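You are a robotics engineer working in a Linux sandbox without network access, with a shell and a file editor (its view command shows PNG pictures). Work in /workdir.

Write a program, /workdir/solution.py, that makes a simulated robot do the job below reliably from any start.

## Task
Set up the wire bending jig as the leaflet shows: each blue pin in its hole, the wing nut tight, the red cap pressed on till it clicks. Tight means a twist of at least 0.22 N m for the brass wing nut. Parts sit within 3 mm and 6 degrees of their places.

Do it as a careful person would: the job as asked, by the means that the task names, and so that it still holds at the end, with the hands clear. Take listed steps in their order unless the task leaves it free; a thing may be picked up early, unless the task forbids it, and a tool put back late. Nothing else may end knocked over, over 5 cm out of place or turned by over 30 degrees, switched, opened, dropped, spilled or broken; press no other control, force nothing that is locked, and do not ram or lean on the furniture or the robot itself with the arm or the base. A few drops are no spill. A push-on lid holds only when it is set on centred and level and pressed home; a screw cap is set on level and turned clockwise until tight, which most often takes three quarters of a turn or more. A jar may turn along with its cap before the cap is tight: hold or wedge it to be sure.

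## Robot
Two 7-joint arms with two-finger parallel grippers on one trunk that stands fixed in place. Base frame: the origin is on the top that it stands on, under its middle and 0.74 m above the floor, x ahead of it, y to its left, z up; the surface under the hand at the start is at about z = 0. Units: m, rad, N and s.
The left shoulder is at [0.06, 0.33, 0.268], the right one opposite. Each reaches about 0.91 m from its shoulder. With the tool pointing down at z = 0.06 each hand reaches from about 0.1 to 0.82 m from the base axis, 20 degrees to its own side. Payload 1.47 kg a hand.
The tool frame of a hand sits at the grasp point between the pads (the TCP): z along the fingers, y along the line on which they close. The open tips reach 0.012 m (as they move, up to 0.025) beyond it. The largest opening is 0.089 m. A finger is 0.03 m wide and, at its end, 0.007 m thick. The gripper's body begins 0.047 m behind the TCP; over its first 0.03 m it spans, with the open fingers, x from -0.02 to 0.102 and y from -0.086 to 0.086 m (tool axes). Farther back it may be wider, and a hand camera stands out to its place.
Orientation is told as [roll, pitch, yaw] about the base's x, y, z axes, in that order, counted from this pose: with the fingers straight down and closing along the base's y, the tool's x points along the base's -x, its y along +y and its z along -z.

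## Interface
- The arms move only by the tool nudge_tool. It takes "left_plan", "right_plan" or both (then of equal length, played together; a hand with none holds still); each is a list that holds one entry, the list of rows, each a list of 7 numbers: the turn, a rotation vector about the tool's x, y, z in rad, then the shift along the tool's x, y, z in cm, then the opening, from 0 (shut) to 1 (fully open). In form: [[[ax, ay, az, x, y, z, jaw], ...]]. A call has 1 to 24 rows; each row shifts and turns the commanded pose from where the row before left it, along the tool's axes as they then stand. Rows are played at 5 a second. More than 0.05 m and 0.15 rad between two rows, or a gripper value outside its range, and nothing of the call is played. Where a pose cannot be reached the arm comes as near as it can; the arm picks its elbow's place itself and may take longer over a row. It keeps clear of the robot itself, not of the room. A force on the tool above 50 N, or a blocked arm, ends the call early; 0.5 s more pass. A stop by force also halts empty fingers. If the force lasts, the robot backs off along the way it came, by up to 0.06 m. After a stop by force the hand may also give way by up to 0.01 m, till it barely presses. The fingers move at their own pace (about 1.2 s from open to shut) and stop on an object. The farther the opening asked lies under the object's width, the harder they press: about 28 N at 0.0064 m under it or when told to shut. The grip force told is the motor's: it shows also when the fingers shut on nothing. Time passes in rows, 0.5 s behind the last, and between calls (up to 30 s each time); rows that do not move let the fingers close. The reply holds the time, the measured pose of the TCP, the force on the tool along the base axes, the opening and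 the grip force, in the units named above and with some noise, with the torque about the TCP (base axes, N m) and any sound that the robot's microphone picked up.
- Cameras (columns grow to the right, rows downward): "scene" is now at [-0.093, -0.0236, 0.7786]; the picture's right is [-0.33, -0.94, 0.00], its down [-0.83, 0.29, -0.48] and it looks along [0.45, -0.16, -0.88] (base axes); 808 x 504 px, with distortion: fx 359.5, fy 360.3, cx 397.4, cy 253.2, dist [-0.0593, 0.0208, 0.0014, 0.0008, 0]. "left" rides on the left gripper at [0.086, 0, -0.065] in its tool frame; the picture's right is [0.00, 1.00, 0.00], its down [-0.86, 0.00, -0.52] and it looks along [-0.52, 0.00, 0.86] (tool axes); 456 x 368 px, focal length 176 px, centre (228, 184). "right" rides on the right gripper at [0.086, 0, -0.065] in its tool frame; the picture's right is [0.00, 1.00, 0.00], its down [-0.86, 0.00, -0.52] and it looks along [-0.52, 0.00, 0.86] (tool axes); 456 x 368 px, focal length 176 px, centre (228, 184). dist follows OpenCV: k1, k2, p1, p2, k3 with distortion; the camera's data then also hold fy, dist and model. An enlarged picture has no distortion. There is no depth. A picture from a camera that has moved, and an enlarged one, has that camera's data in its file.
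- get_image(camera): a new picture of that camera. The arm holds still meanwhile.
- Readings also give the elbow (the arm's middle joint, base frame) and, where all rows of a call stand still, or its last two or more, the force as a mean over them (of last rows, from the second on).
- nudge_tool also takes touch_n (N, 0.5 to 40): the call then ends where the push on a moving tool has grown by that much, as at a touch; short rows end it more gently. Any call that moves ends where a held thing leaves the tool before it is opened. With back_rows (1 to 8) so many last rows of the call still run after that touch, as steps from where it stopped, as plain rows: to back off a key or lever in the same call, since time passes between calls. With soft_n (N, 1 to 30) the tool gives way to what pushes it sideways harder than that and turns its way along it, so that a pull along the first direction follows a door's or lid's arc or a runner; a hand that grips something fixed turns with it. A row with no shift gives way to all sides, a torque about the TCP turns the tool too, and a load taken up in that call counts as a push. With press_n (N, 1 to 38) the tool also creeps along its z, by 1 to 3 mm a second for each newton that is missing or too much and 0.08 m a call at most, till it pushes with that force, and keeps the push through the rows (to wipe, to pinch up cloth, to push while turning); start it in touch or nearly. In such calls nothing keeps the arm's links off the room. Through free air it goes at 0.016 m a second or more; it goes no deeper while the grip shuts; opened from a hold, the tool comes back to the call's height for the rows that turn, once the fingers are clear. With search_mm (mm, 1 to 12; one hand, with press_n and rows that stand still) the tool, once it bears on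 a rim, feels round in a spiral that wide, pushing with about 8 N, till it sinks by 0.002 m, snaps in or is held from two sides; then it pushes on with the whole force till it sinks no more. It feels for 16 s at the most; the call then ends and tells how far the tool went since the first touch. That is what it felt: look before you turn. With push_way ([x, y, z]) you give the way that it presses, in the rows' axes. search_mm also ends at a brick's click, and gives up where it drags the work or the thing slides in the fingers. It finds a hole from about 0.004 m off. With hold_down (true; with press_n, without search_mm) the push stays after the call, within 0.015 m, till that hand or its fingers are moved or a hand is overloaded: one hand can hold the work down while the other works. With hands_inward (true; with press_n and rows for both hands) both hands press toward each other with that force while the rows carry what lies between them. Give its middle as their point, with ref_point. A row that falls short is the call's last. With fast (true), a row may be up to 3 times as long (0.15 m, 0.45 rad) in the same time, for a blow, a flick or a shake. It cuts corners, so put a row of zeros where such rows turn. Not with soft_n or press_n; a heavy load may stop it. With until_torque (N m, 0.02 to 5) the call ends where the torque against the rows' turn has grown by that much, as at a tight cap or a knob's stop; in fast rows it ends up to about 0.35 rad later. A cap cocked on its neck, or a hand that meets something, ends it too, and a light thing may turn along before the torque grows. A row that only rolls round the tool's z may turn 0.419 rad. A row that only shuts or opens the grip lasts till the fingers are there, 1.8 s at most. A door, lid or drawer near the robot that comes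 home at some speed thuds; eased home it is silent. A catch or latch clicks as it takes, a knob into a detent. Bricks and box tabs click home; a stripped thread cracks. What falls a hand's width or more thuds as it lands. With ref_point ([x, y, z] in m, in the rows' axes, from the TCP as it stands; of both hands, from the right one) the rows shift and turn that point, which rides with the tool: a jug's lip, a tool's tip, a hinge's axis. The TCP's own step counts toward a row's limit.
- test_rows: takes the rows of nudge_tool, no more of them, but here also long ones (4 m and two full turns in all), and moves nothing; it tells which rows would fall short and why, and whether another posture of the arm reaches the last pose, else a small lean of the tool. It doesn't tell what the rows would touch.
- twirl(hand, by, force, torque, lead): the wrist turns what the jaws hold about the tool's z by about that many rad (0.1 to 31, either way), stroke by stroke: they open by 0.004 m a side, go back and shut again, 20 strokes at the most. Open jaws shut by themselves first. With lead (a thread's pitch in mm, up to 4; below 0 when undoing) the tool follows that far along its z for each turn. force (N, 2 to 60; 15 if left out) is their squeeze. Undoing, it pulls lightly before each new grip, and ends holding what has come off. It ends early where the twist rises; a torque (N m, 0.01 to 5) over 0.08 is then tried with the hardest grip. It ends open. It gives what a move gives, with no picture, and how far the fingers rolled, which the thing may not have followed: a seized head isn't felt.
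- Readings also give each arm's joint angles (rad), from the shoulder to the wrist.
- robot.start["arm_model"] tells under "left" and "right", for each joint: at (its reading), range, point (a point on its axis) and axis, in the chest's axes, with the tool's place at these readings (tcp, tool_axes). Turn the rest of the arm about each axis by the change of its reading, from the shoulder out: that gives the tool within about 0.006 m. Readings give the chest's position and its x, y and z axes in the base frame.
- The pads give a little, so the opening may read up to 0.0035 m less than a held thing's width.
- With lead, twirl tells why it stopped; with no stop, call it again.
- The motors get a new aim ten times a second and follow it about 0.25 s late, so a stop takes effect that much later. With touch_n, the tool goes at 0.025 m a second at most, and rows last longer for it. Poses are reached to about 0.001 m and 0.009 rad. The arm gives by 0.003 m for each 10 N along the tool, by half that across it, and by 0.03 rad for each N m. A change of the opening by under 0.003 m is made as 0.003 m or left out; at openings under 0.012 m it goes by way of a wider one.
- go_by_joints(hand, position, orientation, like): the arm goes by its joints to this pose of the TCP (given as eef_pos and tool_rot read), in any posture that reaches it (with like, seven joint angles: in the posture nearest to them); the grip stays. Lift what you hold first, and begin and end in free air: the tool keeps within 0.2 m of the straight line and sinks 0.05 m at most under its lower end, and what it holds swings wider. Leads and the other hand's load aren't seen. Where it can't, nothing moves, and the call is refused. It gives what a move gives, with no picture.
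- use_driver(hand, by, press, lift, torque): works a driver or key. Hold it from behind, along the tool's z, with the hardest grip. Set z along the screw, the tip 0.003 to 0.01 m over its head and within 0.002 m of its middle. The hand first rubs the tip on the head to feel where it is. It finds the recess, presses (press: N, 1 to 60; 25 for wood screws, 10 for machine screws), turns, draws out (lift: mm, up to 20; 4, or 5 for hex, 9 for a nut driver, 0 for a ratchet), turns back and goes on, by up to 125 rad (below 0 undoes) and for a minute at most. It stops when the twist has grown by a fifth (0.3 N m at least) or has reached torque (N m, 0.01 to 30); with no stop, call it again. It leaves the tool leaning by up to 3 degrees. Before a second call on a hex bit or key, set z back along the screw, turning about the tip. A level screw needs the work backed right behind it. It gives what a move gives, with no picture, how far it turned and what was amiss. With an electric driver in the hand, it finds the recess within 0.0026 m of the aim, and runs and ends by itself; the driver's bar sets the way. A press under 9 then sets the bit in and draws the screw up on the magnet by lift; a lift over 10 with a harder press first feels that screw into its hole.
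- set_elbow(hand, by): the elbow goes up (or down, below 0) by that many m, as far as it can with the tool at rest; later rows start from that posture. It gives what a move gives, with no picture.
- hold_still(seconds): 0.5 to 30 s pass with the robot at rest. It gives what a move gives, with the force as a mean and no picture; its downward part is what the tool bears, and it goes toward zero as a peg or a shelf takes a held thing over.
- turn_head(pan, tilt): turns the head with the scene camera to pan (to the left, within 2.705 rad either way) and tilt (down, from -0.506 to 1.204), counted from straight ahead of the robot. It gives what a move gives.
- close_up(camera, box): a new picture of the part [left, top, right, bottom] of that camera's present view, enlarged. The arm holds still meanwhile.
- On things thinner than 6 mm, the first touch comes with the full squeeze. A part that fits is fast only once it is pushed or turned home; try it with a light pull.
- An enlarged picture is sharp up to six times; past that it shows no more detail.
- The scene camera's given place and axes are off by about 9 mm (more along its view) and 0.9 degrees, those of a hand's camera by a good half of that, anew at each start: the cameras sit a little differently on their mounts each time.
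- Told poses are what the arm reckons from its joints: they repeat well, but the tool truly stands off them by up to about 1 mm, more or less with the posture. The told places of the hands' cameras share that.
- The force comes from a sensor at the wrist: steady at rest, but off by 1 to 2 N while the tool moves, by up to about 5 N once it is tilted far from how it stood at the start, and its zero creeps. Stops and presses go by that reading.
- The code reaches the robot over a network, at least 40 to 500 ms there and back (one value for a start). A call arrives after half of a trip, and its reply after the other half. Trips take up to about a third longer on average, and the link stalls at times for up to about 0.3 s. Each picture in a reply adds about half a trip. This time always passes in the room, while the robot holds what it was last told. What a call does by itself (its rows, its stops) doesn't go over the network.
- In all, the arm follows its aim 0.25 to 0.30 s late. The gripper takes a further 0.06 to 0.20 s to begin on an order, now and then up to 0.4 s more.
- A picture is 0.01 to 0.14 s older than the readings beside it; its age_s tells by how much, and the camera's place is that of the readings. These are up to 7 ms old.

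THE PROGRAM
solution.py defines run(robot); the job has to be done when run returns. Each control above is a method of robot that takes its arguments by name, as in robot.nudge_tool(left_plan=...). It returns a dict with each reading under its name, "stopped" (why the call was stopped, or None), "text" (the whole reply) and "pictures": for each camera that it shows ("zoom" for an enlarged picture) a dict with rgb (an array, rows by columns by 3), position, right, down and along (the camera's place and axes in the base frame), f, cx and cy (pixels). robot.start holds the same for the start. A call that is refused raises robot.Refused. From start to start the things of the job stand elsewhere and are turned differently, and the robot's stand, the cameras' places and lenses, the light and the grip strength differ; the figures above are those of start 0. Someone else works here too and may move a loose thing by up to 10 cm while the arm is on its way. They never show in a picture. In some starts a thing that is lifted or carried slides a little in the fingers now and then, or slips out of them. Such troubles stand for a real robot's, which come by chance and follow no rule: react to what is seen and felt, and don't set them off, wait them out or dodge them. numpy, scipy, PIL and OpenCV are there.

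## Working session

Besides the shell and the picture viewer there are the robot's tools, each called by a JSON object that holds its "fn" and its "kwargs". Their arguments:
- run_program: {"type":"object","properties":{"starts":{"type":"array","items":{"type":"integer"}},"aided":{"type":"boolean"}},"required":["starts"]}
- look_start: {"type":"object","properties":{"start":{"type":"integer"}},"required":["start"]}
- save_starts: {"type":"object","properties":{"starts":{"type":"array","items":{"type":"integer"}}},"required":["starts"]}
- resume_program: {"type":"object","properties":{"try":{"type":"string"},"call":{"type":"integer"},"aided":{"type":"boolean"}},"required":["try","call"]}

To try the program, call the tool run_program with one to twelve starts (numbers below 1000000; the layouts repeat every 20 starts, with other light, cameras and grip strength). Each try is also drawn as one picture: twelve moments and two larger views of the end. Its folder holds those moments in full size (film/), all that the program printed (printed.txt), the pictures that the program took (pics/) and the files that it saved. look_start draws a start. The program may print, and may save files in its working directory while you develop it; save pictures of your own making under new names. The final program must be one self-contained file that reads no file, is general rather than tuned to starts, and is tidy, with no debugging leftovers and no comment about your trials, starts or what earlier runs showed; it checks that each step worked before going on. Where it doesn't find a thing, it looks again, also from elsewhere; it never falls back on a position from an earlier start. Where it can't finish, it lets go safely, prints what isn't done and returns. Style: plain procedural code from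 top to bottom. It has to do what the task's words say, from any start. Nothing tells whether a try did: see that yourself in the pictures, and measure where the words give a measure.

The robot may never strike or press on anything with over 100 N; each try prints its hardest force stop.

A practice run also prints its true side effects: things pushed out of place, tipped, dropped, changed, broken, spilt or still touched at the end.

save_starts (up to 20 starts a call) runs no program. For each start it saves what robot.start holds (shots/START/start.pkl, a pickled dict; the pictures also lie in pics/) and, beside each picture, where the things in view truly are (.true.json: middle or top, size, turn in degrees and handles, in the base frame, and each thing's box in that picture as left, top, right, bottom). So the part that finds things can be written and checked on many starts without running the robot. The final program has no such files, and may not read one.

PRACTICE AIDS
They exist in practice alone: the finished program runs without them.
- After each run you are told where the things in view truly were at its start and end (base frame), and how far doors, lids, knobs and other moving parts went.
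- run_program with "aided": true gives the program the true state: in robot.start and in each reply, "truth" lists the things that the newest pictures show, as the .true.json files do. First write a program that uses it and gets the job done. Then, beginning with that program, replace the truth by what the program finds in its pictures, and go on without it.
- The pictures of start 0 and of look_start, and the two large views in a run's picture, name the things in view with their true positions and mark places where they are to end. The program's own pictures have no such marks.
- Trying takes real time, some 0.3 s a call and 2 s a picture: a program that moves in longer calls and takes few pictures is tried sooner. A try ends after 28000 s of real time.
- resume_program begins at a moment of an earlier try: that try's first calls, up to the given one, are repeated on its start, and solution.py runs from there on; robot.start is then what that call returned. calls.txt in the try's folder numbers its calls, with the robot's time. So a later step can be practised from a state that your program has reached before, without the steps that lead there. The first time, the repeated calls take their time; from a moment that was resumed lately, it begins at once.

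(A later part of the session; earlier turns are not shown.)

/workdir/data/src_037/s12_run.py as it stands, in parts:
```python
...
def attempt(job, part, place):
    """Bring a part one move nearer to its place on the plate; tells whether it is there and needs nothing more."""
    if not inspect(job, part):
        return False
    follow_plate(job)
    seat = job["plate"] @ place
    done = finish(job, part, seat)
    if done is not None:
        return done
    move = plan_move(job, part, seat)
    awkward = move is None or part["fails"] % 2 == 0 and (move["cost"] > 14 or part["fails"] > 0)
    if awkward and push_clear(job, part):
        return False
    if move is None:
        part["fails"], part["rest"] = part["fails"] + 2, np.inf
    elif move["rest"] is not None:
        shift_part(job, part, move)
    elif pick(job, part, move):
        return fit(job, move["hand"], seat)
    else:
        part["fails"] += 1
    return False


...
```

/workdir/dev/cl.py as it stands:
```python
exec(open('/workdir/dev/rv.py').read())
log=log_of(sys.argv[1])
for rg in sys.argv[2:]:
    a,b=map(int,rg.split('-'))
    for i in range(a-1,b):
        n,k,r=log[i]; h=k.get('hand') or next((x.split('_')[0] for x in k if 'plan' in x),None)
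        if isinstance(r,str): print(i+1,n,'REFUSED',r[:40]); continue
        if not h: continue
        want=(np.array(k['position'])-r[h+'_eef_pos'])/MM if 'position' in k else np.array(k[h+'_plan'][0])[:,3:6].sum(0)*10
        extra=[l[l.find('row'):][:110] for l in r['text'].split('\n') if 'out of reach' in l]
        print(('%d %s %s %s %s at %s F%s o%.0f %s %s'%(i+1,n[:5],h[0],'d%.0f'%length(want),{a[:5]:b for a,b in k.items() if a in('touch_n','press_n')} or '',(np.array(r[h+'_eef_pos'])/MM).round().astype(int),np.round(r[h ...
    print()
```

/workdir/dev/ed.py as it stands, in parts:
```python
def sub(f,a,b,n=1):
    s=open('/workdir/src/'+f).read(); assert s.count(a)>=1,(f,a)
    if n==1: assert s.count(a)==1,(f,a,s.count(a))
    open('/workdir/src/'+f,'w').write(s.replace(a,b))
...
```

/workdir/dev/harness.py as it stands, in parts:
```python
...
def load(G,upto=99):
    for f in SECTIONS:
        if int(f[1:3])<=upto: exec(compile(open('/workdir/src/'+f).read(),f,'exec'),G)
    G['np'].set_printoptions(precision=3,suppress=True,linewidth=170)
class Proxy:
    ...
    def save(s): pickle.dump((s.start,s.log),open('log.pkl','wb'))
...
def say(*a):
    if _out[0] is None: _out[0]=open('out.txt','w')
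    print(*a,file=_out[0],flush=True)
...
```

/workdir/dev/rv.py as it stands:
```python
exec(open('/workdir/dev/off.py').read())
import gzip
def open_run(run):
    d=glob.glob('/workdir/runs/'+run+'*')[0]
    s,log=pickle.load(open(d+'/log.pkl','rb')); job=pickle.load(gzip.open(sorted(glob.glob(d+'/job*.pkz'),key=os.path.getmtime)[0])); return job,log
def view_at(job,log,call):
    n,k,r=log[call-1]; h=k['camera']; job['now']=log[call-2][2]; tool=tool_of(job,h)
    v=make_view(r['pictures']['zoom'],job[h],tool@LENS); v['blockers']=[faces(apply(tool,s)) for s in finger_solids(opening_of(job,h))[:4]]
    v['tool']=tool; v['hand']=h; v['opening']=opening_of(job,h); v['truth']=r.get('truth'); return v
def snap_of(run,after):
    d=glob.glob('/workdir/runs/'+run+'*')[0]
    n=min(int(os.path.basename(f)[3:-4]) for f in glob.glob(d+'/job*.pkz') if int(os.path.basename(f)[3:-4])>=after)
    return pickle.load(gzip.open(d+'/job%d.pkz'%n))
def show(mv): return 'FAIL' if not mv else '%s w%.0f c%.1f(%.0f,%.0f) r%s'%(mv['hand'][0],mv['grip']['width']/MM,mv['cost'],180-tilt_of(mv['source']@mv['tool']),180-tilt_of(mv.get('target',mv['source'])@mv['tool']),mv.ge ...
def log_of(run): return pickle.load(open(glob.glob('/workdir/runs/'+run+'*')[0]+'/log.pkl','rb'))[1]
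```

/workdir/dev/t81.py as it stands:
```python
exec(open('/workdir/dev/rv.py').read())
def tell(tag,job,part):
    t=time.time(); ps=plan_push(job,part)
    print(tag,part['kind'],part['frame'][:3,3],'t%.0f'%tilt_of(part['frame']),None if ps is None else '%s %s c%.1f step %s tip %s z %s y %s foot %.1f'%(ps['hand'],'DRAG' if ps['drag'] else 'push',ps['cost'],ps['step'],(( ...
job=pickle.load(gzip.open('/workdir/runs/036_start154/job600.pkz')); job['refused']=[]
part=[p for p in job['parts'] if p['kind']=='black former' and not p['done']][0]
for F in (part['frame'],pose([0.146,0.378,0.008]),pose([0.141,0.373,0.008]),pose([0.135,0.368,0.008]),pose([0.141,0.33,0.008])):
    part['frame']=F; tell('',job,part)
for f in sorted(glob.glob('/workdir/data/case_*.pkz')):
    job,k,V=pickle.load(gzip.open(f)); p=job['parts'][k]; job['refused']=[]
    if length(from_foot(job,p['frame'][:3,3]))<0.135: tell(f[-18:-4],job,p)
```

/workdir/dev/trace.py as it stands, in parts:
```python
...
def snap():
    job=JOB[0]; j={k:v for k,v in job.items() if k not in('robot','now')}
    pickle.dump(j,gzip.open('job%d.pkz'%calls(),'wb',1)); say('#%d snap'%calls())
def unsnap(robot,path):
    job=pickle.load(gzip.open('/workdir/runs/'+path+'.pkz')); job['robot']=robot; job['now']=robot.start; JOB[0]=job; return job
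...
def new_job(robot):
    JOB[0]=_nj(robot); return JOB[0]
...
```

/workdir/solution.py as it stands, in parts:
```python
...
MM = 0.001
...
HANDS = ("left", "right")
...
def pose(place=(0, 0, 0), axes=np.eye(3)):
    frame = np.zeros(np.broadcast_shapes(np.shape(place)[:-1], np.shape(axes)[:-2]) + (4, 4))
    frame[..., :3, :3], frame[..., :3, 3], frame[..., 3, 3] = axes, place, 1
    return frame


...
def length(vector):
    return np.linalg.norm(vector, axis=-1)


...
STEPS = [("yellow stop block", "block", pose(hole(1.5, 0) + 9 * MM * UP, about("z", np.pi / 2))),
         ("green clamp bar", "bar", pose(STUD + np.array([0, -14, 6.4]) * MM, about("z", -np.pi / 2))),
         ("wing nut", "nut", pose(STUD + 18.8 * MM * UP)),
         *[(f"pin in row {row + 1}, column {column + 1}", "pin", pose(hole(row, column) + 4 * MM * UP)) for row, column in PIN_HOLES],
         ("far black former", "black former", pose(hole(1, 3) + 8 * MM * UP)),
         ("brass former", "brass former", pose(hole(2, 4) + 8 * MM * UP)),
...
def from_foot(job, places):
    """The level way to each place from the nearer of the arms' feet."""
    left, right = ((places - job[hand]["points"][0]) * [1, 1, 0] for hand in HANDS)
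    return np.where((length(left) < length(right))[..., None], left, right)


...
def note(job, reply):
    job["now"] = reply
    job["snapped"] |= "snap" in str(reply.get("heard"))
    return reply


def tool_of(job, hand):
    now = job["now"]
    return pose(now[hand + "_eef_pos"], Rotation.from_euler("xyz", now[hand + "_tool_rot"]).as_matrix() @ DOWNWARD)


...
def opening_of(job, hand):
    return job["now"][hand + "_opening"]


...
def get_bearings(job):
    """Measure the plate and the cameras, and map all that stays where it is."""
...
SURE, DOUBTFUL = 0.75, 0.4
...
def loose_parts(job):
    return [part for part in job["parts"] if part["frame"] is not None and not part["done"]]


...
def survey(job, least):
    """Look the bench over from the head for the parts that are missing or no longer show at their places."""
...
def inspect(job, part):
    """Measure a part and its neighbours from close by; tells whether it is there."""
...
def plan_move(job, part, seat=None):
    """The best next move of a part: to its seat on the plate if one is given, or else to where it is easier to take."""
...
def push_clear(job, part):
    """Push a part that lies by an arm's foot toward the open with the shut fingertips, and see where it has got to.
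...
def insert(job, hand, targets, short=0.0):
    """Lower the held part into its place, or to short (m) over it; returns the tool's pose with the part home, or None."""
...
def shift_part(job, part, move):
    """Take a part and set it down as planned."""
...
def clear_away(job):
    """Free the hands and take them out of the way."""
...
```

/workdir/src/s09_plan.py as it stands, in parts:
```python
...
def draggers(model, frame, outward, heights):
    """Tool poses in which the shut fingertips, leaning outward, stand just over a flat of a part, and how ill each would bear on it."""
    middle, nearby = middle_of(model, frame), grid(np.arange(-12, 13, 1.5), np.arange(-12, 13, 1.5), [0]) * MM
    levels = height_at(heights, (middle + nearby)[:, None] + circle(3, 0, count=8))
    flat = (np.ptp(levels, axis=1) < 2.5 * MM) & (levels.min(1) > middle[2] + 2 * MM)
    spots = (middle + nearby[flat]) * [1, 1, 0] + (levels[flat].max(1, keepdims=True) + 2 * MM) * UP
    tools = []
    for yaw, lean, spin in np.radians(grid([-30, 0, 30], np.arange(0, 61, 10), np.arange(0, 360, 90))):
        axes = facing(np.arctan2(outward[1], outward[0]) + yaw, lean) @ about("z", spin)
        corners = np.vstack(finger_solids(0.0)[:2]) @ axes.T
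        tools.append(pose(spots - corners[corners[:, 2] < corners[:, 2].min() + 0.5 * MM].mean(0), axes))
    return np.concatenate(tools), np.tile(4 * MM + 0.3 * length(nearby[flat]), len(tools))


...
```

{"fn": "resume_program", "kwargs": {"try": "039_start194", "call": 677, "aided": true}}

```text
start 194: the program ran to its end; ended at 1627 s after 35 calls; force stops 0; side effects: none; picture: runs/040_start194/film.png
truly, at the start (base frame, m): blue forming pin middle [0.343, 0.276, 0.034], turned 84.0 degrees; blue forming pin middle [0.369, 0.377, 0.034], turned -80.0 degrees; blue forming pin middle [0.29, 0.536, 0.014], turned -46.0 degrees; blue forming pin middle [0.455, 0.241, 0.034], turned -84.0 degrees; blue forming pin middle [0.399, -0.054, 0.034], turned 88.0 degrees; large black former middle [0.152, 0.378, 0.015], turned -75.0 degrees; large black former middle [0.224, 0.213, 0.022], turned -170.0 degrees; small brass former middle [0.208, 0.081, 0.022], turned 180.0 degrees; yellow stop block middle [0.274, 0.344, 0.029], turned 79.0 degrees; green clamp bar middle [0.12, -0.129, 0.008], turned 17.0 degrees; white pivot collar middle [0.329, -0.215, 0.019], turned 104.0 degrees; bending lever middle [0.4, -0.195, 0.028], turned 0.0 degrees; brass wing nut middle [0.157, -0.22, 0.01], turned 67.0 degrees; red pivot cap middle [0.242, -0.083, 0.022], turned -88.0 degrees; drilled jig plate middle [0.335, 0.08, 0.041], turned -90.0 degrees; bending jig leaflet middle [0.584, 0.08, 0.133], turned -89.0 degrees
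truly, at the end (base frame, m): blue forming pin middle [0.395, 0.11, 0.04], turned 80.0 degrees; blue forming pin middle [0.365, 0.08, 0.04], turned -12.0 degrees; blue forming pin middle [0.292, 0.083, 0.042], turned 89.0 degrees; blue forming pin middle [0.335, 0.05, 0.04], turned -109.0 degrees; blue forming pin middle [0.365, 0.14, 0.04], turned 91.0 degrees; large black former middle [0.135, 0.368, 0.008], turned -35.0 degrees; large black former middle [0.365, 0.08, 0.044], turned -22.0 degrees; small brass former middle [0.336, 0.05, 0.044], turned -13.0 degrees; yellow stop block middle [0.35, 0.17, 0.039], turned 90.0 degrees; green clamp bar middle [0.275, 0.126, 0.037], turned -89.0 degrees; white pivot collar middle [0.329, -0.215, 0.019], turned 104.0 degrees; bending lever middle [0.4, -0.195, 0.028], turned 0.0 degrees; brass wing nut middle [0.275, 0.14, 0.059], turned -14.0 degrees; red pivot cap middle [0.242, -0.083, 0.022], turned -88.0 degrees; drilled jig plate middle [0.335, 0.08, 0.041], turned -90.0 degrees; bending jig work board middle [0.315, 0.08, 0.014], turned -90.0 degrees
```

```bash
cd /workdir && cp data/solution_037.py solution.py; d=$(ls -d runs/040*); echo $d; cut -c1-200 $d/out.txt | grep -v "likeness\|settle"
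```

```text
runs/040_start194
CRASH Traceback (most recent call last):
  File "solution.py", line 14, in run
    get_bearings(job); job['stale']=True; job['refused']=[]
    ~~~~~~~~~~~~^^^^^
  File "s07_look.py", line 155, in get_bearings
  File "s07_look.py", line 155, in <genexpr>
  File "s07_look.py", line 116, in calibrate_hand
RuntimeError: the left camera cannot make out the plate
```

```bash
cd /workdir && cat > dev/sol_cal.py <<'E'
import sys,traceback; sys.path.insert(0,'/workdir/dev')
from harness import *
load(globals())
exec(open('/workdir/dev/trace.py').read())
def run(robot):
    robot=Proxy(robot)
    job=new_job(robot); get_bearings(job); snap()
E
cp dev/sol_cal.py solution.py
```

```text
(no output)
```

{"fn": "run_program", "kwargs": {"starts": [194], "aided": true}}

```text
start 194: the program ran to its end; ended at 112 s after 57 calls; force stops 0; side effects: none; picture: runs/041_start194/film.png
truly, at the start (base frame, m): blue forming pin middle [0.343, 0.276, 0.034], turned 84.0 degrees; blue forming pin middle [0.369, 0.377, 0.034], turned -80.0 degrees; blue forming pin middle [0.29, 0.536, 0.014], turned -46.0 degrees; blue forming pin middle [0.455, 0.241, 0.034], turned -84.0 degrees; blue forming pin middle [0.399, -0.054, 0.034], turned 88.0 degrees; large black former middle [0.152, 0.378, 0.015], turned -75.0 degrees; large black former middle [0.224, 0.213, 0.022], turned -170.0 degrees; small brass former middle [0.208, 0.081, 0.022], turned 180.0 degrees; yellow stop block middle [0.274, 0.344, 0.029], turned 79.0 degrees; green clamp bar middle [0.12, -0.129, 0.008], turned 17.0 degrees; white pivot collar middle [0.329, -0.215, 0.019], turned 104.0 degrees; bending lever middle [0.4, -0.195, 0.028], turned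 0.0 degrees; brass wing nut middle [0.157, -0.22, 0.01], turned 67.0 degrees; red pivot cap middle [0.242, -0.083, 0.022], turned -88.0 degrees; drilled jig plate middle [0.335, 0.08, 0.041], turned -90.0 degrees; bending jig leaflet middle [0.584, 0.08, 0.133], turned -89.0 degrees
truly, at the end (base frame, m): blue forming pin middle [0.343, 0.276, 0.034], turned 84.0 degrees; blue forming pin middle [0.369, 0.377, 0.034], turned -80.0 degrees; blue forming pin middle [0.29, 0.536, 0.014], turned -46.0 degrees; blue forming pin middle [0.455, 0.241, 0.034], turned -84.0 degrees; blue forming pin middle [0.399, -0.054, 0.034], turned 88.0 degrees; large black former middle [0.152, 0.378, 0.015], turned -75.0 degrees; large black former middle [0.224, 0.213, 0.022], turned -170.0 degrees; small brass former middle [0.208, 0.081, 0.022], turned 180.0 degrees; yellow stop block middle [0.274, 0.344, 0.029], turned 79.0 degrees; green clamp bar middle [0.12, -0.129, 0.008], turned 17.0 degrees; white pivot collar middle [0.329, -0.215, 0.019], turned 104.0 degrees; bending lever middle [0.4, -0.195, 0.028], turned 0.0 degrees; brass wing nut middle [0.157, -0.22, 0.01], turned 67.0 degrees; red pivot cap middle [0.242, -0.083, 0.022], turned -88.0 degrees; orange work t-shirt middle [0.304, 0.658, 0.04], its own corners (two of the hem, then the upper outer ends) [[0.306, 0.776, 0.007], [0.315, 0.64, 0.001], [0.197, 0.757, 0.005], [0.37, 0.737, 0.001]], the middle of its top edge [0.288, 0.532, 0.004], 13% lying open
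```

```bash
cd /workdir && ls runs/041_start194/*.pkz && J=$(basename runs/041_start194/job*.pkz .pkz) && cat > dev/sol_foreign.py <<E
import sys,traceback; sys.path.insert(0,'/workdir/dev')
from harness import *
load(globals())
exec(open('/workdir/dev/trace.py').read())
def run(robot):
    robot=Proxy(robot)
    try:
        job=unsnap(robot,'041_start194/$J')
        note(job,robot.hold_still(seconds=0.5))
        for h in HANDS: job[h].update(aim=tool_of(job,h),parked=True,jaw=opening_of(job,h),held=None)
        for p,(name,kind,place) in list(zip(job['parts'],STEPS))[:10]: p['done'],p['frame']=name,job['plate']@place
        part=job['parts'][10]; part['frame']=pose([0.135,0.368,0.008])
        inspect(job,part); push_clear(job,part)
        move=plan_move(job,part); shift_part(job,part,move); inspect(job,part)
        clear_away(job)
    except Exception:
        say('CRASH',traceback.format_exc()[-900:])
    finally:
        robot.save()
E
cp dev/sol_foreign.py solution.py
```

```text
runs/041_start194/job57.pkz
```

{"fn": "resume_program", "kwargs": {"try": "039_start194", "call": 677, "aided": true}}

```text
start 194: the program ran to its end; ended at 1688 s after 52 calls; force stops 0; side effects: none; picture: runs/042_start194/film.png
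truly, at the start (base frame, m): blue forming pin middle [0.343, 0.276, 0.034], turned 84.0 degrees; blue forming pin middle [0.369, 0.377, 0.034], turned -80.0 degrees; blue forming pin middle [0.29, 0.536, 0.014], turned -46.0 degrees; blue forming pin middle [0.455, 0.241, 0.034], turned -84.0 degrees; blue forming pin middle [0.399, -0.054, 0.034], turned 88.0 degrees; large black former middle [0.152, 0.378, 0.015], turned -75.0 degrees; large black former middle [0.224, 0.213, 0.022], turned -170.0 degrees; small brass former middle [0.208, 0.081, 0.022], turned 180.0 degrees; yellow stop block middle [0.274, 0.344, 0.029], turned 79.0 degrees; green clamp bar middle [0.12, -0.129, 0.008], turned 17.0 degrees; white pivot collar middle [0.329, -0.215, 0.019], turned 104.0 degrees; bending lever middle [0.4, -0.195, 0.028], turned 0.0 degrees; brass wing nut middle [0.157, -0.22, 0.01], turned 67.0 degrees; red pivot cap middle [0.242, -0.083, 0.022], turned -88.0 degrees; drilled jig plate middle [0.335, 0.08, 0.041], turned -90.0 degrees; bending jig leaflet middle [0.584, 0.08, 0.133], turned -89.0 degrees
truly, at the end (base frame, m): blue forming pin middle [0.395, 0.11, 0.04], turned 80.0 degrees; blue forming pin middle [0.365, 0.08, 0.04], turned -12.0 degrees; blue forming pin middle [0.292, 0.083, 0.042], turned 89.0 degrees; blue forming pin middle [0.335, 0.05, 0.04], turned -109.0 degrees; blue forming pin middle [0.365, 0.14, 0.04], turned 91.0 degrees; large black former middle [0.315, 0.27, 0.022], turned -84.0 degrees; large black former middle [0.365, 0.08, 0.044], turned -22.0 degrees; small brass former middle [0.336, 0.05, 0.044], turned -13.0 degrees; yellow stop block middle [0.35, 0.17, 0.039], turned 90.0 degrees; green clamp bar middle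 [0.275, 0.126, 0.037], turned -89.0 degrees; white pivot collar middle [0.329, -0.215, 0.019], turned 104.0 degrees; bending lever middle [0.4, -0.195, 0.028], turned 0.0 degrees; brass wing nut middle [0.275, 0.14, 0.059], turned -14.0 degrees; red pivot cap middle [0.242, -0.083, 0.022], turned -88.0 degrees; orange work t-shirt middle [0.28, 0.671, 0.037], its own corners (two of the hem, then the upper outer ends) [[0.306, 0.776, 0.007], [0.312, 0.639, 0.002], [0.193, 0.761, 0.001], [0.37, 0.737, 0.001]], the middle of its top edge [0.286, 0.53, 0.006], 13% lying open
```

```bash
cd /workdir && cp data/solution_037.py solution.py; d=$(ls -d runs/042*); echo $d; cut -c1-200 $d/out.txt | grep -v "likeness\|settle"; python dev/cl.py 042_start194 8-20
```

```text
runs/042_start194
#9 inspect black former at [0.134 0.368 0.008] tilt 0 truth [ 0.7  0.  -0. ] t0 y-35.0 12s
#9  plan_push left DRAG cost 9.6 step [-0.   0.1  0. ] 
  stop #13 nudge_tool in row 4 (left hand): the force on the tool changed by as much as was asked
  stop #16 nudge_tool in row 1 (left hand): the force on the tool changed by as much as was asked
#24  inspect black former at [0.134 0.468 0.008] tilt 0 truth [ 0.2 -0.7 -0. ] t0 y-35.0 14s
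#24 push_clear True to [0.134 0.468 0.008] truth [ 0.2 -0.7 -0. ] t0 y-35.0 46s
#24 plan_move left w30 cost 2.2 lean 30,30 rest 0 
#34  check_hold True hold [12.6 -0.  21.6] tilt 0.4 truth [-0.3 -0.4  0.3] t0 y-36.0 
#34 pick True open 29.6 grip 28 hold [12.6 -0.  21.6] 25s
#37   check_hold True hold [12.6 -0.  21.7] tilt 0.2 truth [0.6 0.5 0.1] t0 y-83.0 
  stop #39 nudge_tool in row 12 (left hand): the force on the tool changed by as much as was asked
#41 set_down True 19s
#48 inspect black former at [0.314 0.27  0.022] tilt 0 truth [ 0.8 -0.5  0. ] t0 y-84.0 9s
10 nudge l d0 at [211 409 100] F[1 0 1] o0 
11 go_by l d0 at [157 379 89] F[1 1 1] o0 
12 nudge l d50 {'touch': 6} at [157 379 39] F[1 1 1] o0 
13 nudge l d7 {'touch': 4} at [157 379 35] F[1 1 2] o0 stopped in row 4 (left hand): the force on the tool changed by as much 
14 nudge l d2 at [157 379 35] F[1 1 5] o0 
15 nudge l d100 {'touch': 12} at [156 479 35] F[ 2 -2 9] o0 
16 nudge l d3 {'touch': 6} at [157 479 35] F[0 1 5] o0 stopped in row 1 (left hand): the force on the tool changed by as much 
17 nudge l d60 at [156 478 93] F[1 1 1] o0 
18 go_by l d1 at [150 492 102] F[0 0 1] o0 
19 nudge l d0 at [150 492 102] F[0 0 1] o89 
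```

```bash
cd /workdir && python - <<'E'
exec(open('/workdir/dev/ed.py').read())
s=open('/workdir/src/s12_run.py').read()
if 'part["fails"] % 2 == 0 and (move["cost"] > 14' in s:
    sub('s12_run.py','''awkward = move is None or part["fails"] % 2 == 0 and (move["cost"] > 14 or part["fails"] > 0)''','''awkward = move is None or (part["fails"] % 3 < 2 if move["cost"] > 14 else part["fails"] % 3 == 2)''')
s=open('/workdir/src/s09_plan.py').read()
if 'np.ptp(levels, axis=1) < 2.5 * MM' in s:
    sub('s09_plan.py','''    flat = (np.ptp(levels, axis=1) < 2.5 * MM) & (levels.min(1) > middle[2] + 2 * MM)
''','''    flat = (np.ptp(levels, axis=1) < 5 * MM) & (levels.min(1) > middle[2] + 2 * MM)
''')
    sub('s09_plan.py','np.tile(4 * MM + 0.3 * length(nearby[flat]), len(tools))','np.tile(4 * MM + 0.3 * length(nearby[flat]) + 0.5 * np.ptp(levels[flat], axis=1), len(tools))')
E
grep -n "awkward =" src/s12_run.py; python dev/t81.py | cut -c1-150
cat > dev/sol_rescue.py <<'E'
import sys,traceback; sys.path.insert(0,'/workdir/dev')
from harness import *
load(globals())
exec(open('/workdir/dev/trace.py').read())
_pushers=pushers
def pushers(*a):
    t,m=_pushers(*a); return t,np.where(m<0.013,0.0129,m) if FORCE[0] else m
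FORCE=[True]
def run(robot):
    robot=Proxy(robot)
    try:
        job=new_job(robot); get_bearings(job); survey(job,DOUBTFUL)
        near=[p for p in loose_parts(job) if length(from_foot(job,p['frame'][:3,3]))<0.135]
        say('near',[(p['kind'],p['frame'][:3,3]) for p in near])
        for p in near:
            for k in range(3):
                if p['frame'] is None or not inspect(job,p): break
                say('COST',(plan_move(job,p) or {}).get('cost'))
                if length(from_foot(job,p['frame'][:3,3]))>0.125 or not push_clear(job,p): break
        clear_away(job)
    except Exception:
        say('CRASH',traceback.format_exc()[-900:])
    finally:
        robot.save()
E
cp dev/sol_rescue.py solution.py
```

```text
53:    awkward = move is None or (part["fails"] % 3 < 2 if move["cost"] > 14 else part["fails"] % 3 == 2)
 black former [0.152 0.378 0.015] t33 left DRAG c6.2 step [-0.    0.08  0.  ] tip [-4. -2. 19.] z [-0.68 -0.35 -0.64] y [ 0.6  0.3 -0.8] foot 18.8 4s
 black former [0.146 0.378 0.008] t0 left DRAG c5.3 step [-0.    0.08  0.  ] tip [-4. -2. 15.] z [-0.67 -0.37 -0.64] y [-0.6 -0.3  0.8] foot 13.7 2s
 black former [0.141 0.373 0.008] t0 left DRAG c7.0 step [-0.    0.09  0.  ] tip [ 2.  1. 15.] z [-0.68 -0.36 -0.64] y [ 0.6  0.3 -0.8] foot 13.4 2s
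 black former [0.135 0.368 0.008] t0 left DRAG c9.3 step [-0.   0.1  0. ] tip [ 5.  4. 15.] z [-0.68 -0.35 -0.64] y [-0.6 -0.3  0.8] foot 9.8 1s
 black former [0.141 0.33  0.008] t0 None 0s
24_start48_102 block [0.15  0.409 0.009] t89 left push c0.5 step [-0.078  0.078  0.   ] tip [ 29. -34.  -1.] z [-0.42 -0.42 -0.81] y [-0.6 -0.6  0.6] 
030_start62_78 block [0.119 0.232 0.021] t0 left push c1.3 step [-0.064 -0.064  0.   ] tip [22. 28. -3.] z [-0.42  0.42 -0.81] y [ 0.6 -0.6 -0.6] foot
030_start66_95 bar [ 0.166 -0.317  0.013] t15 right DRAG c5.7 step [-0.   -0.12  0.  ] tip [-5.  2. 19.] z [-0.59  0.25 -0.77] y [ 0.7 -0.3 -0.6] foot
30_start74_538 black former [0.151 0.378 0.015] t34 left DRAG c6.1 step [-0.    0.08  0.  ] tip [-4. -2. 19.] z [-0.68 -0.35 -0.64] y [ 0.6  0.3 -0.8]
30_start74_714 black former [0.137 0.37  0.008] t0 left DRAG c7.9 step [-0.    0.09  0.  ] tip [ 7.  1. 15.] z [-0.68 -0.35 -0.64] y [ 0.6  0.3 -0.8] 
30_start75_123 bar [ 0.157 -0.344  0.013] t15 right push c3.1 step [ 0.   -0.11  0.  ] tip [-5. 50.  0.] z [-0.71 -0.   -0.71] y [ 0.7  0.  -0.7] foot
30_start81_164 nut [ 0.152 -0.366  0.01 ] t90 right DRAG c6.0 step [ 0.   -0.09  0.  ] tip [-3. -2. 16.] z [-0.81  0.32 -0.5 ] y [ 0.5 -0.2 -0.9] foot
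30_start81_234 nut [ 0.141 -0.358  0.008] t90 right DRAG c8.4 step [ 0.  -0.1  0. ] tip [ 6. -8. 15.] z [-0.72  0.25 -0.64] y [-0.6  0.2  0.8] foot 13
```

{"fn": "run_program", "kwargs": {"starts": [194,154,161,166,175,162], "aided": true}}

```text
start 194: the program ran to its end; ended at 281 s after 119 calls; force stops 0; side effects: none; picture: runs/043_start194/film.png
truly, at the start (base frame, m): blue forming pin middle [0.343, 0.276, 0.034], turned 84.0 degrees; blue forming pin middle [0.369, 0.377, 0.034], turned -80.0 degrees; blue forming pin middle [0.29, 0.536, 0.014], turned -46.0 degrees; blue forming pin middle [0.455, 0.241, 0.034], turned -84.0 degrees; blue forming pin middle [0.399, -0.054, 0.034], turned 88.0 degrees; large black former middle [0.152, 0.378, 0.015], turned -75.0 degrees; large black former middle [0.224, 0.213, 0.022], turned -170.0 degrees; small brass former middle [0.208, 0.081, 0.022], turned 180.0 degrees; yellow stop block middle [0.274, 0.344, 0.029], turned 79.0 degrees; green clamp bar middle [0.12, -0.129, 0.008], turned 17.0 degrees; white pivot collar middle [0.329, -0.215, 0.019], turned 104.0 degrees; bending lever middle [0.4, -0.195, 0.028], turned 0.0 degrees; brass wing nut middle [0.157, -0.22, 0.01], turned 67.0 degrees; red pivot cap middle [0.242, -0.083, 0.022], turned -88.0 degrees; drilled jig plate middle [0.335, 0.08, 0.041], turned -90.0 degrees; bending jig leaflet middle [0.584, 0.08, 0.133], turned -89.0 degrees
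truly, at the end (base frame, m): blue forming pin middle [0.343, 0.276, 0.034], turned 84.0 degrees; blue forming pin middle [0.369, 0.377, 0.034], turned -80.0 degrees; blue forming pin middle [0.29, 0.536, 0.014], turned -46.0 degrees; blue forming pin middle [0.455, 0.241, 0.034], turned -84.0 degrees; blue forming pin middle [0.399, -0.054, 0.034], turned 88.0 degrees; large black former middle [0.148, 0.453, 0.008], turned -76.0 degrees; large black former middle [0.224, 0.213, 0.022], turned -170.0 degrees; small brass former middle [0.208, 0.081, 0.022], turned 180.0 degrees; yellow stop block middle [0.274, 0.344, 0.029], turned 79.0 degrees; green clamp bar middle [0.12, -0.129, 0.008], turned 17.0 degrees; white pivot collar middle [0.329, -0.215, 0.019], turned 104.0 degrees; bending lever middle [0.4, -0.195, 0.028], turned 0.0 degrees; brass wing nut middle [0.157, -0.22, 0.01], turned 67.0 degrees; red pivot cap middle [0.242, -0.083, 0.022], turned -88.0 degrees; orange work t-shirt middle [0.304, 0.658, 0.04], its own corners (two of the hem, then the upper outer ends) [[0.306, 0.776, 0.007], [0.315, 0.64, 0.001], [0.197, 0.757, 0.005], [0.37, 0.737, 0.001]], the middle of its top edge [0.288, 0.532, 0.004], 13% lying open

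start 154: the program ran to its end; ended at 241 s after 119 calls; force stops 0; side effects: none; picture: runs/043_start154/film.png
truly, at the start (base frame, m): blue forming pin middle [0.343, 0.276, 0.034], turned 84.0 degrees; blue forming pin middle [0.369, 0.377, 0.034], turned -80.0 degrees; blue forming pin middle [0.29, 0.535, 0.014], turned -46.0 degrees; blue forming pin middle [0.455, 0.241, 0.034], turned -84.0 degrees; blue forming pin middle [0.399, -0.054, 0.034], turned 88.0 degrees; large black former middle [0.152, 0.378, 0.015], turned -75.0 degrees; large black former middle [0.224, 0.213, 0.022], turned -170.0 degrees; small brass former middle [0.208, 0.081, 0.022], turned 180.0 degrees; yellow stop block middle [0.274, 0.344, 0.029], turned 79.0 degrees; green clamp bar middle [0.12, -0.129, 0.008], turned 16.0 degrees; white pivot collar middle [0.329, -0.215, 0.019], turned 104.0 degrees; bending lever middle [0.4, -0.195, 0.028], turned 0.0 degrees; brass wing nut middle [0.157, -0.22, 0.01], turned 67.0 degrees; red pivot cap middle [0.242, -0.083, 0.022], turned -88.0 degrees; drilled jig plate middle [0.335, 0.08, 0.041], turned -90.0 degrees; bending jig leaflet middle [0.584, 0.08, 0.133], turned -89.0 degrees
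truly, at the end (base frame, m): blue forming pin middle [0.343, 0.276, 0.034], turned 84.0 degrees; blue forming pin middle [0.369, 0.377, 0.034], turned -80.0 degrees; blue forming pin middle [0.29, 0.535, 0.014], turned -46.0 degrees; blue forming pin middle [0.455, 0.241, 0.034], turned -84.0 degrees; blue forming pin middle [0.399, -0.054, 0.034], turned 88.0 degrees; large black former middle [0.146, 0.456, 0.008], turned -72.0 degrees; large black former middle [0.224, 0.213, 0.022], turned -170.0 degrees; small brass former middle [0.208, 0.081, 0.022], turned 180.0 degrees; yellow stop block middle [0.274, 0.344, 0.029], turned 79.0 degrees; green clamp bar middle [0.12, -0.129, 0.008], turned 16.0 degrees; white pivot collar middle [0.329, -0.215, 0.019], turned 104.0 degrees; bending lever middle [0.4, -0.195, 0.028], turned 0.0 degrees; brass wing nut middle [0.157, -0.22, 0.01], turned 67.0 degrees; red pivot cap middle [0.242, -0.083, 0.022], turned -88.0 degrees; orange work t-shirt middle [0.304, 0.658, 0.04], its own corners (two of the hem, then the upper outer ends) [[0.307, 0.776, 0.007], [0.315, 0.64, 0.001], [0.197, 0.757, 0.005], [0.37, 0.737, 0.001]], the middle of its top edge [0.288, 0.532, 0.004], 13% lying open

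start 161: the program ran to its end; ended at 349 s after 171 calls; force stops 0; side effects: none; picture: runs/043_start161/film.png
truly, at the start (base frame, m): blue forming pin middle [0.44, 0.195, 0.034], turned 92.0 degrees; blue forming pin middle [0.438, 0.233, 0.034], turned 100.0 degrees; blue forming pin middle [0.317, 0.358, 0.034], turned -84.0 degrees; blue forming pin middle [0.463, 0.148, 0.034], turned 75.0 degrees; blue forming pin middle [0.455, -0.136, 0.034], turned -142.0 degrees; large black former middle [0.21, 0.057, 0.022], turned -88.0 degrees; large black former middle [0.211, 0.133, 0.022], turned -127.0 degrees; small brass former middle [0.168, -0.062, 0.022], turned -4.0 degrees; yellow stop block middle [0.27, 0.307, 0.029], turned 175.0 degrees; green clamp bar middle [0.176, -0.285, 0.024], turned -122.0 degrees; white pivot collar middle [0.284, -0.445, 0.019], turned -97.0 degrees; bending lever middle [0.4, -0.345, 0.028], turned 0.0 degrees; brass wing nut middle [0.151, -0.361, 0.01], turned -177.0 degrees; red pivot cap middle [0.29, -0.387, 0.022], turned -38.0 degrees; bending jig leaflet middle [0.594, 0.039, 0.133], turned -92.0 degrees; drilled jig plate middle [0.335, -0.07, 0.041], turned -90.0 degrees
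truly, at the end (base frame, m): blue forming pin middle [0.44, 0.195, 0.034], turned 92.0 degrees; blue forming pin middle [0.438, 0.233, 0.034], turned 100.0 degrees; blue forming pin middle [0.317, 0.358, 0.034], turned -84.0 degrees; blue forming pin middle [0.463, 0.148, 0.034], turned 75.0 degrees; blue forming pin middle [0.455, -0.136, 0.034], turned -142.0 degrees; large black former middle [0.21, 0.057, 0.022], turned -88.0 degrees; large black former middle [0.211, 0.133, 0.022], turned -127.0 degrees; small brass former middle [0.168, -0.062, 0.022], turned -4.0 degrees; yellow stop block middle [0.27, 0.307, 0.029], turned 175.0 degrees; green clamp bar middle [0.176, -0.227, 0.024], turned -121.0 degrees; white pivot collar middle [0.284, -0.445, 0.019], turned -97.0 degrees; bending lever middle [0.4, -0.345, 0.028], turned 0.0 degrees; brass wing nut middle [0.149, -0.449, 0.009], turned -176.0 degrees; red pivot cap middle [0.29, -0.387, 0.022], turned -38.0 degrees

start 166: the program ran to its end; ended at 276 s after 143 calls; force stops 0; side effects: none; picture: runs/043_start166/film.png
truly, at the start (base frame, m): blue forming pin middle [0.514, 0.316, 0.034], turned 175.0 degrees; blue forming pin middle [0.482, 0.373, 0.034], turned 49.0 degrees; blue forming pin middle [0.377, 0.367, 0.034], turned 28.0 degrees; blue forming pin middle [0.481, 0.128, 0.034], turned -57.0 degrees; blue forming pin middle [0.422, 0.184, 0.034], turned -109.0 degrees; large black former middle [0.256, 0.327, 0.022], turned -164.0 degrees; large black former middle [0.216, 0.035, 0.022], turned 140.0 degrees; small brass former middle [0.327, 0.204, 0.022], turned 89.0 degrees; yellow stop block middle [0.216, 0.121, 0.029], turned -167.0 degrees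; green clamp bar middle [0.167, -0.318, 0.008], turned -58.0 degrees; white pivot collar middle [0.344, -0.373, 0.019], turned -146.0 degrees; bending lever middle [0.45, -0.295, 0.028], turned 0.0 degrees; brass wing nut middle [0.172, -0.259, 0.008], turned 0.0 degrees; red pivot cap middle [0.257, -0.125, 0.022], turned 163.0 degrees; drilled jig plate middle [0.385, -0.02, 0.041], turned -90.0 degrees; bending jig work board middle [0.365, -0.02, 0.014], turned -90.0 degrees
truly, at the end (base frame, m): blue forming pin middle [0.514, 0.316, 0.034], turned 175.0 degrees; blue forming pin middle [0.482, 0.373, 0.034], turned 49.0 degrees; blue forming pin middle [0.377, 0.367, 0.034], turned 28.0 degrees; blue forming pin middle [0.481, 0.128, 0.034], turned -57.0 degrees; blue forming pin middle [0.422, 0.184, 0.034], turned -109.0 degrees; large black former middle [0.256, 0.327, 0.022], turned -164.0 degrees; large black former middle [0.216, 0.035, 0.022], turned 140.0 degrees; small brass former middle [0.327, 0.204, 0.022], turned 89.0 degrees; yellow stop block middle [0.216, 0.121, 0.029], turned -167.0 degrees; green clamp bar middle [0.168, -0.44, 0.008], turned -56.0 degrees; white pivot collar middle [0.344, -0.373, 0.019], turned -146.0 degrees; bending lever middle [0.45, -0.295, 0.028], turned 0.0 degrees; brass wing nut middle [0.172, -0.259, 0.008], turned 0.0 degrees; red pivot cap middle [0.257, -0.125, 0.022], turned 163.0 degrees

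start 175: the program ran to its end; ended at 180 s after 92 calls; force stops 0; side effects: none; picture: runs/043_start175/film.png
truly, at the start (base frame, m): blue forming pin middle [0.537, 0.252, 0.006], turned 87.0 degrees; blue forming pin middle [0.456, 0.303, 0.034], turned -60.0 degrees; blue forming pin middle [0.482, 0.208, 0.034], turned -100.0 degrees; blue forming pin middle [0.514, 0.107, 0.034], turned -78.0 degrees; blue forming pin middle [0.437, 0.03, 0.034], turned -105.0 degrees; large black former middle [0.339, 0.036, 0.022], turned -123.0 degrees; large black former middle [0.357, 0.218, 0.022], turned -96.0 degrees; small brass former middle [0.222, -0.141, 0.022], turned 115.0 degrees; yellow stop block middle [0.268, 0.1, 0.03], turned -48.0 degrees; green clamp bar middle [0.157, -0.345, 0.008], turned -80.0 degrees; white pivot collar middle [0.363, -0.483, 0.019], turned 19.0 degrees; bending lever middle [0.45, -0.395, 0.028], turned 0.0 degrees; brass wing nut middle [0.198, -0.424, 0.008], turned -150.0 degrees; red pivot cap middle [0.261, -0.524, 0.022], turned 28.0 degrees; drilled jig plate middle [0.385, -0.12, 0.041], turned -90.0 degrees; bending jig work board middle [0.365, -0.12, 0.014], turned -90.0 degrees
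truly, at the end (base frame, m): blue forming pin middle [0.537, 0.252, 0.006], turned 87.0 degrees; blue forming pin middle [0.456, 0.303, 0.034], turned -60.0 degrees; blue forming pin middle [0.482, 0.208, 0.034], turned -100.0 degrees; blue forming pin middle [0.514, 0.107, 0.034], turned -78.0 degrees; blue forming pin middle [0.437, 0.03, 0.034], turned -105.0 degrees; large black former middle [0.339, 0.036, 0.022], turned -123.0 degrees; large black former middle [0.357, 0.218, 0.022], turned -96.0 degrees; small brass former middle [0.222, -0.141, 0.022], turned 115.0 degrees; yellow stop block middle [0.268, 0.1, 0.03], turned -48.0 degrees; green clamp bar middle [0.154, -0.225, 0.008], turned -80.0 degrees; white pivot collar middle [0.363, -0.483, 0.019], turned 19.0 degrees; bending lever middle [0.45, -0.395, 0.028], turned 0.0 degrees; brass wing nut middle [0.198, -0.424, 0.008], turned -150.0 degrees; red pivot cap middle [0.261, -0.524, 0.022], turned 28.0 degrees

start 162: the program ran to its end; ended at 202 s after 108 calls; force stops 0; side effects: none; picture: runs/043_start162/film.png
truly, at the start (base frame, m): blue forming pin middle [0.471, 0.283, 0.02], turned -167.0 degrees; blue forming pin middle [0.45, 0.421, 0.034], turned -37.0 degrees; blue forming pin middle [0.332, 0.445, 0.034], turned -156.0 degrees; blue forming pin middle [0.36, 0.174, 0.034], turned -115.0 degrees; blue forming pin middle [0.464, 0.019, 0.034], turned 56.0 degrees; large black former middle [0.312, 0.203, 0.022], turned -119.0 degrees; large black former middle [0.202, 0.182, 0.022], turned -70.0 degrees; small brass former middle [0.193, 0.235, 0.022], turned 73.0 degrees; yellow stop block middle [0.12, 0.231, 0.015], turned 60.0 degrees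; green clamp bar middle [0.182, -0.217, 0.024], turned 102.0 degrees; white pivot collar middle [0.168, -0.11, 0.019], turned 174.0 degrees; bending lever middle [0.4, -0.245, 0.028], turned 0.0 degrees; brass wing nut middle [0.14, -0.191, 0.008], turned 179.0 degrees; red pivot cap middle [0.276, -0.36, 0.022], turned 173.0 degrees; bending jig leaflet middle [0.595, 0.03, 0.133], turned -90.0 degrees; drilled jig plate middle [0.335, 0.03, 0.041], turned -90.0 degrees
truly, at the end (base frame, m): blue forming pin middle [0.471, 0.283, 0.02], turned -167.0 degrees; blue forming pin middle [0.45, 0.421, 0.034], turned -37.0 degrees; blue forming pin middle [0.332, 0.445, 0.034], turned -156.0 degrees; blue forming pin middle [0.36, 0.174, 0.034], turned -115.0 degrees; blue forming pin middle [0.464, 0.019, 0.034], turned 56.0 degrees; large black former middle [0.312, 0.203, 0.022], turned -119.0 degrees; large black former middle [0.202, 0.182, 0.022], turned -70.0 degrees; small brass former middle [0.193, 0.235, 0.022], turned 73.0 degrees; yellow stop block middle [0.118, 0.211, 0.009], turned 72.0 degrees; green clamp bar middle [0.182, -0.217, 0.024], turned 102.0 degrees; white pivot collar middle [0.168, -0.11, 0.019], turned 174.0 degrees; bending lever middle [0.4, -0.245, 0.028], turned 0.0 degrees; brass wing nut middle [0.14, -0.191, 0.008], turned 179.0 degrees; red pivot cap middle [0.276, -0.36, 0.022], turned 173.0 degrees; orange work t-shirt middle [0.304, 0.608, 0.04], its own corners (two of the hem, then the upper outer ends) [[0.306, 0.726, 0.007], [0.315, 0.59, 0.001], [0.197, 0.707, 0.005], [0.37, 0.687, 0.001]], the middle of its top edge [0.284, 0.48, 0.01], 13% lying open
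```

```bash
cd /workdir && cp data/solution_037.py solution.py; for d in runs/043*; do echo "=== $d"; cut -c1-150 $d/out.txt | grep -v "likeness\|settle\|plan_move"; done
```

```text
=== runs/043_start154
#63 survey [] 24s
near [('black former', array([0.152, 0.378, 0.014]))]
#70 inspect black former at [0.153 0.378 0.015] tilt 36 truth [-0.5 -0.4  0. ] t35 y-75.0 21s
COST 14.882834851150681
#70  plan_push left DRAG cost 6.1 step [-0.    0.07  0.  ] 
  stop #74 nudge_tool in row 4 (left hand): the force on the tool changed by as much as was asked
#85  inspect ('black former', False) 15s
#91  inspect black former at [0.146 0.387 0.008] tilt 0 truth [-0.5 -0.4 -0. ] t0 y-72.0 13s
#91 push_clear True to [0.146 0.387 0.008] truth [-0.5 -0.4 -0. ] t0 y-72.0 62s
#97 inspect black former at [0.146 0.388 0.008] tilt 0 truth [-0.2 -0.6 -0. ] t0 y-72.0 11s
COST 16.3372865127043
#97  plan_push left DRAG cost 5.1 step [-0.    0.07  0.  ] 
  stop #101 nudge_tool in row 4 (left hand): the force on the tool changed by as much as was asked
#112  inspect black former at [0.146 0.456 0.008] tilt 0 truth [-0.4 -0.2 -0. ] t0 y-72.0 11s
#112 push_clear True to [0.146 0.456 0.008] truth [-0.4 -0.2 -0. ] t0 y-72.0 42s
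#118 inspect black former at [0.147 0.456 0.008] tilt 0 truth [-0.7 -0.3 -0. ] t0 y-72.0 8s
COST 2.84456034596284
=== runs/043_start161
#66 survey [] 17s
near [('bar', array([ 0.171, -0.282,  0.024])), ('nut', array([ 0.151, -0.365,  0.01 ]))]
#79 inspect bar at [ 0.171 -0.282  0.024] tilt 90 truth [ 4.7 -2.2  0.2] t90 y-122.0 37s
COST 11.203533115104776
#79  plan_push right DRAG cost 4.6 step [0.   0.06 0.  ] 
  stop #89 nudge_tool in row 4 (right hand): the force on the tool changed by as much as was asked
#100  inspect bar at [ 0.172 -0.224  0.024] tilt 90 truth [ 4.3 -2.6  0.2] t90 y-122.0 13s
#100 push_clear True to [ 0.172 -0.224  0.024] truth [ 4.3 -3.2  0.2] t90 y-122.0 64s
#106 inspect bar at [ 0.172 -0.224  0.024] tilt 90 truth [ 4.2 -2.7  0.1] t90 y-122.0 12s
COST 4.940722048760301
#112 inspect nut at [ 0.152 -0.365  0.01 ] tilt 90 truth [-0.4 -0.6  0.1] t90 y-177.0 12s
COST 22.773028273327363
#112  plan_push right DRAG cost 6.0 step [-0.   -0.09  0.  ] 
  stop #116 nudge_tool in row 10 (right hand): the force on the tool changed by as much as was asked
  stop #117 nudge_tool in row 2 (right hand): the force on the tool changed by as much as was asked
  stop #119 nudge_tool in row 11 (right hand): the force on the tool changed by as much as was asked
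  stop #120 nudge_tool in row 1 (right hand): the force on the tool changed by as much as was asked
#128  inspect nut at [ 0.152 -0.365  0.01 ] tilt 90 truth [-0.8 -0.3  0.2] t90 y-177.0 11s
#128 push_clear True to [ 0.152 -0.365  0.01 ] truth [-1.1  4.3  0.2] t90 y-177.0 58s
#134 inspect nut at [ 0.152 -0.365  0.01 ] tilt 89 truth [-0.1 -0.7  0.1] t90 y-177.0 8s
COST 21.224721698899977
#134  plan_push right DRAG cost 6.2 step [-0.   -0.09  0.  ] 
  stop #138 nudge_tool in row 2 (right hand): the force on the tool changed by as much as was asked
  stop #140 nudge_tool in row 10 (right hand): the force on the tool changed by as much as was asked
  stop #141 nudge_tool in row 1 (right hand): the force on the tool changed by as much as was asked
#149  inspect nut at [ 0.152 -0.365  0.01 ] tilt 90 truth [-0.7 -0.8  0.1] t90 y-177.0 12s
#149 push_clear True to [ 0.152 -0.365  0.01 ] truth [-1.   3.8  0.1] t90 y-177.0 50s
#155 inspect nut at [ 0.152 -0.365  0.01 ] tilt 90 truth [-0.5 -0.7  0.1] t90 y-177.0 9s
COST 22.69864856130633
#155  plan_push right DRAG cost 7.5 step [-0.   -0.09  0.  ] 
  stop #159 nudge_tool in row 4 (right hand): the force on the tool changed by as much as was asked
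#170  inspect nut at [ 0.149 -0.453  0.009] tilt 90 truth [ 0.2 -0.4  0. ] t90 y-176.0 12s
#170 push_clear True to [ 0.149 -0.453  0.009] truth [-0.5  4.4 -0. ] t90 y-176.0 47s
=== runs/043_start162
#62 survey [] 15s
near [('block', array([0.12 , 0.231, 0.021]))]
#78 inspect block at [0.12  0.231 0.021] tilt 0 truth [ 0.5 -0.3  0. ] t0 y60.0 42s
COST 3.5446227333623197
#78  plan_push left DRAG cost 4.1 step [ 0.   -0.04  0.  ] 7s
  stop #87 nudge_tool in row 3 (left hand): the force on the tool changed by as much as was asked
#98  inspect block at [0.116 0.205 0.01 ] tilt 91 truth [ 1.9  0.6 -1. ] t90 y72.0 14s
#98 push_clear True to [0.116 0.205 0.01 ] truth [ 2.   5.7 -1. ] t90 y72.0 57s
#104 inspect block at [0.116 0.206 0.009] tilt 90 truth [2.1 0.3 0.1] t90 y72.0 15s
COST 5.527399006061991
=== runs/043_start166
#60 survey [] 15s
near [('bar', array([ 0.166, -0.316,  0.014])), ('nut', array([ 0.172, -0.254,  0.009]))]
#71 inspect bar at [ 0.166 -0.316  0.013] tilt 15 truth [ 1.3 -1.5 -4.9] t15 y-58.0 29s
COST 11.171502244380921
#71  plan_push right DRAG cost 6.0 step [-0.   -0.12  0.  ] 10s
#76   travel left failed 9s
  stop #82 nudge_tool in row 3 (right hand): the force on the tool changed by as much as was asked
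  stop #84 nudge_tool in row 6 (right hand): the force on the tool changed by as much as was asked
#93  inspect bar at [ 0.168 -0.335  0.013] tilt 15 truth [ 0.5 -1.3 -4.9] t15 y-58.0 14s
#93 push_clear True to [ 0.168 -0.335  0.013] truth [ 0.5 -1.3 -5. ] t15 y-58.0 61s
#99 inspect bar at [ 0.168 -0.334  0.013] tilt 15 truth [ 0.5 -1.5 -4.9] t15 y-58.0 14s
COST 10.510451305068274
#99  plan_push right DRAG cost 5.7 step [-0.   -0.11  0.  ] 8s
  stop #103 nudge_tool in row 4 (right hand): the force on the tool changed by as much as was asked
  stop #105 nudge_tool in row 8 (right hand): the force on the tool changed by as much as was asked
  stop #106 nudge_tool in row 1 (right hand): the force on the tool changed by as much as was asked
#114  inspect bar at [ 0.167 -0.362  0.013] tilt 15 truth [ 0.8 -1.2 -4.9] t15 y-56.0 13s
#114 push_clear True to [ 0.167 -0.362  0.013] truth [ 0.8 -1.2 -5. ] t15 y-56.0 46s
#120 inspect bar at [ 0.167 -0.362  0.013] tilt 15 truth [ 0.8 -1.3 -4.9] t15 y-56.0 10s
COST 5.0531212459034665
#120  plan_push right DRAG cost 5.2 step [-0.   -0.08  0.  ] 7s
  stop #124 nudge_tool in row 4 (right hand): the force on the tool changed by as much as was asked
#135  inspect bar at [ 0.167 -0.439  0.013] tilt 15 truth [ 0.5 -0.7 -4.9] t15 y-56.0 11s
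#135 push_clear True to [ 0.167 -0.439  0.013] truth [ 0.5 -0.7 -5. ] t15 y-56.0 42s
#141 inspect nut at [ 0.172 -0.254  0.008] tilt 90 truth [-0.2 -0.1 -0.4] t90 y0.0 10s
COST 5.766567855086762
=== runs/043_start175
#60 survey [] 15s
near [('bar', array([ 0.157, -0.345,  0.012]))]
#67 inspect bar at [ 0.157 -0.344  0.013] tilt 15 truth [ 0.5 -0.9 -4.9] t15 y-80.0 21s
COST 12.229897470828668
#67  plan_push right DRAG cost 8.1 step [-0.    0.12  0.  ] 14s
  stop #71 nudge_tool in row 2 (right hand): the force on the tool changed by as much as was asked
#84  inspect bar at [ 0.154 -0.224  0.013] tilt 15 truth [ 0.3 -0.9 -4.9] t15 y-80.0 13s
#84 push_clear True to [ 0.154 -0.224  0.013] truth [ 0.3 -0.9 -5. ] t15 y-80.0 60s
#90 inspect bar at [ 0.153 -0.224  0.013] tilt 15 truth [ 0.7 -0.9 -4.9] t15 y-80.0 13s
COST 1.3920113821935405
=== runs/043_start194
#63 survey [] 22s
near [('black former', array([0.151, 0.377, 0.016]))]
#70 inspect black former at [0.152 0.378 0.015] tilt 36 truth [0.2 0.2 0. ] t35 y-75.0 22s
COST 15.2479389736787
#70  plan_push left DRAG cost 6.1 step [0.   0.08 0.  ] 
  stop #74 nudge_tool in row 4 (left hand): the force on the tool changed by as much as was asked
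#85  inspect ('black former', False) 16s
#91  inspect black former at [0.148 0.385 0.008] tilt 0 truth [ 0.4  0.5 -0. ] t0 y-76.0 16s
#91 push_clear True to [0.148 0.385 0.008] truth [ 0.4  0.5 -0. ] t0 y-76.0 66s
#97 inspect black former at [0.147 0.384 0.008] tilt 0 truth [ 0.5  0.5 -0. ] t0 y-76.0 12s
COST 17.856589521850893
#97  plan_push left DRAG cost 5.1 step [0.   0.07 0.  ] 
  stop #101 nudge_tool in row 4 (left hand): the force on the tool changed by as much as was asked
#112  inspect black former at [0.148 0.453 0.008] tilt 0 truth [ 0.1  0.4 -0. ] t0 y-76.0 10s
#112 push_clear True to [0.148 0.453 0.008] truth [ 0.1  0.4 -0. ] t0 y-76.0 42s
#118 inspect black former at [0.148 0.453 0.008] tilt 0 truth [ 0.2  0.5 -0. ] t0 y-76.0 9s
COST 3.3406225598076853
```

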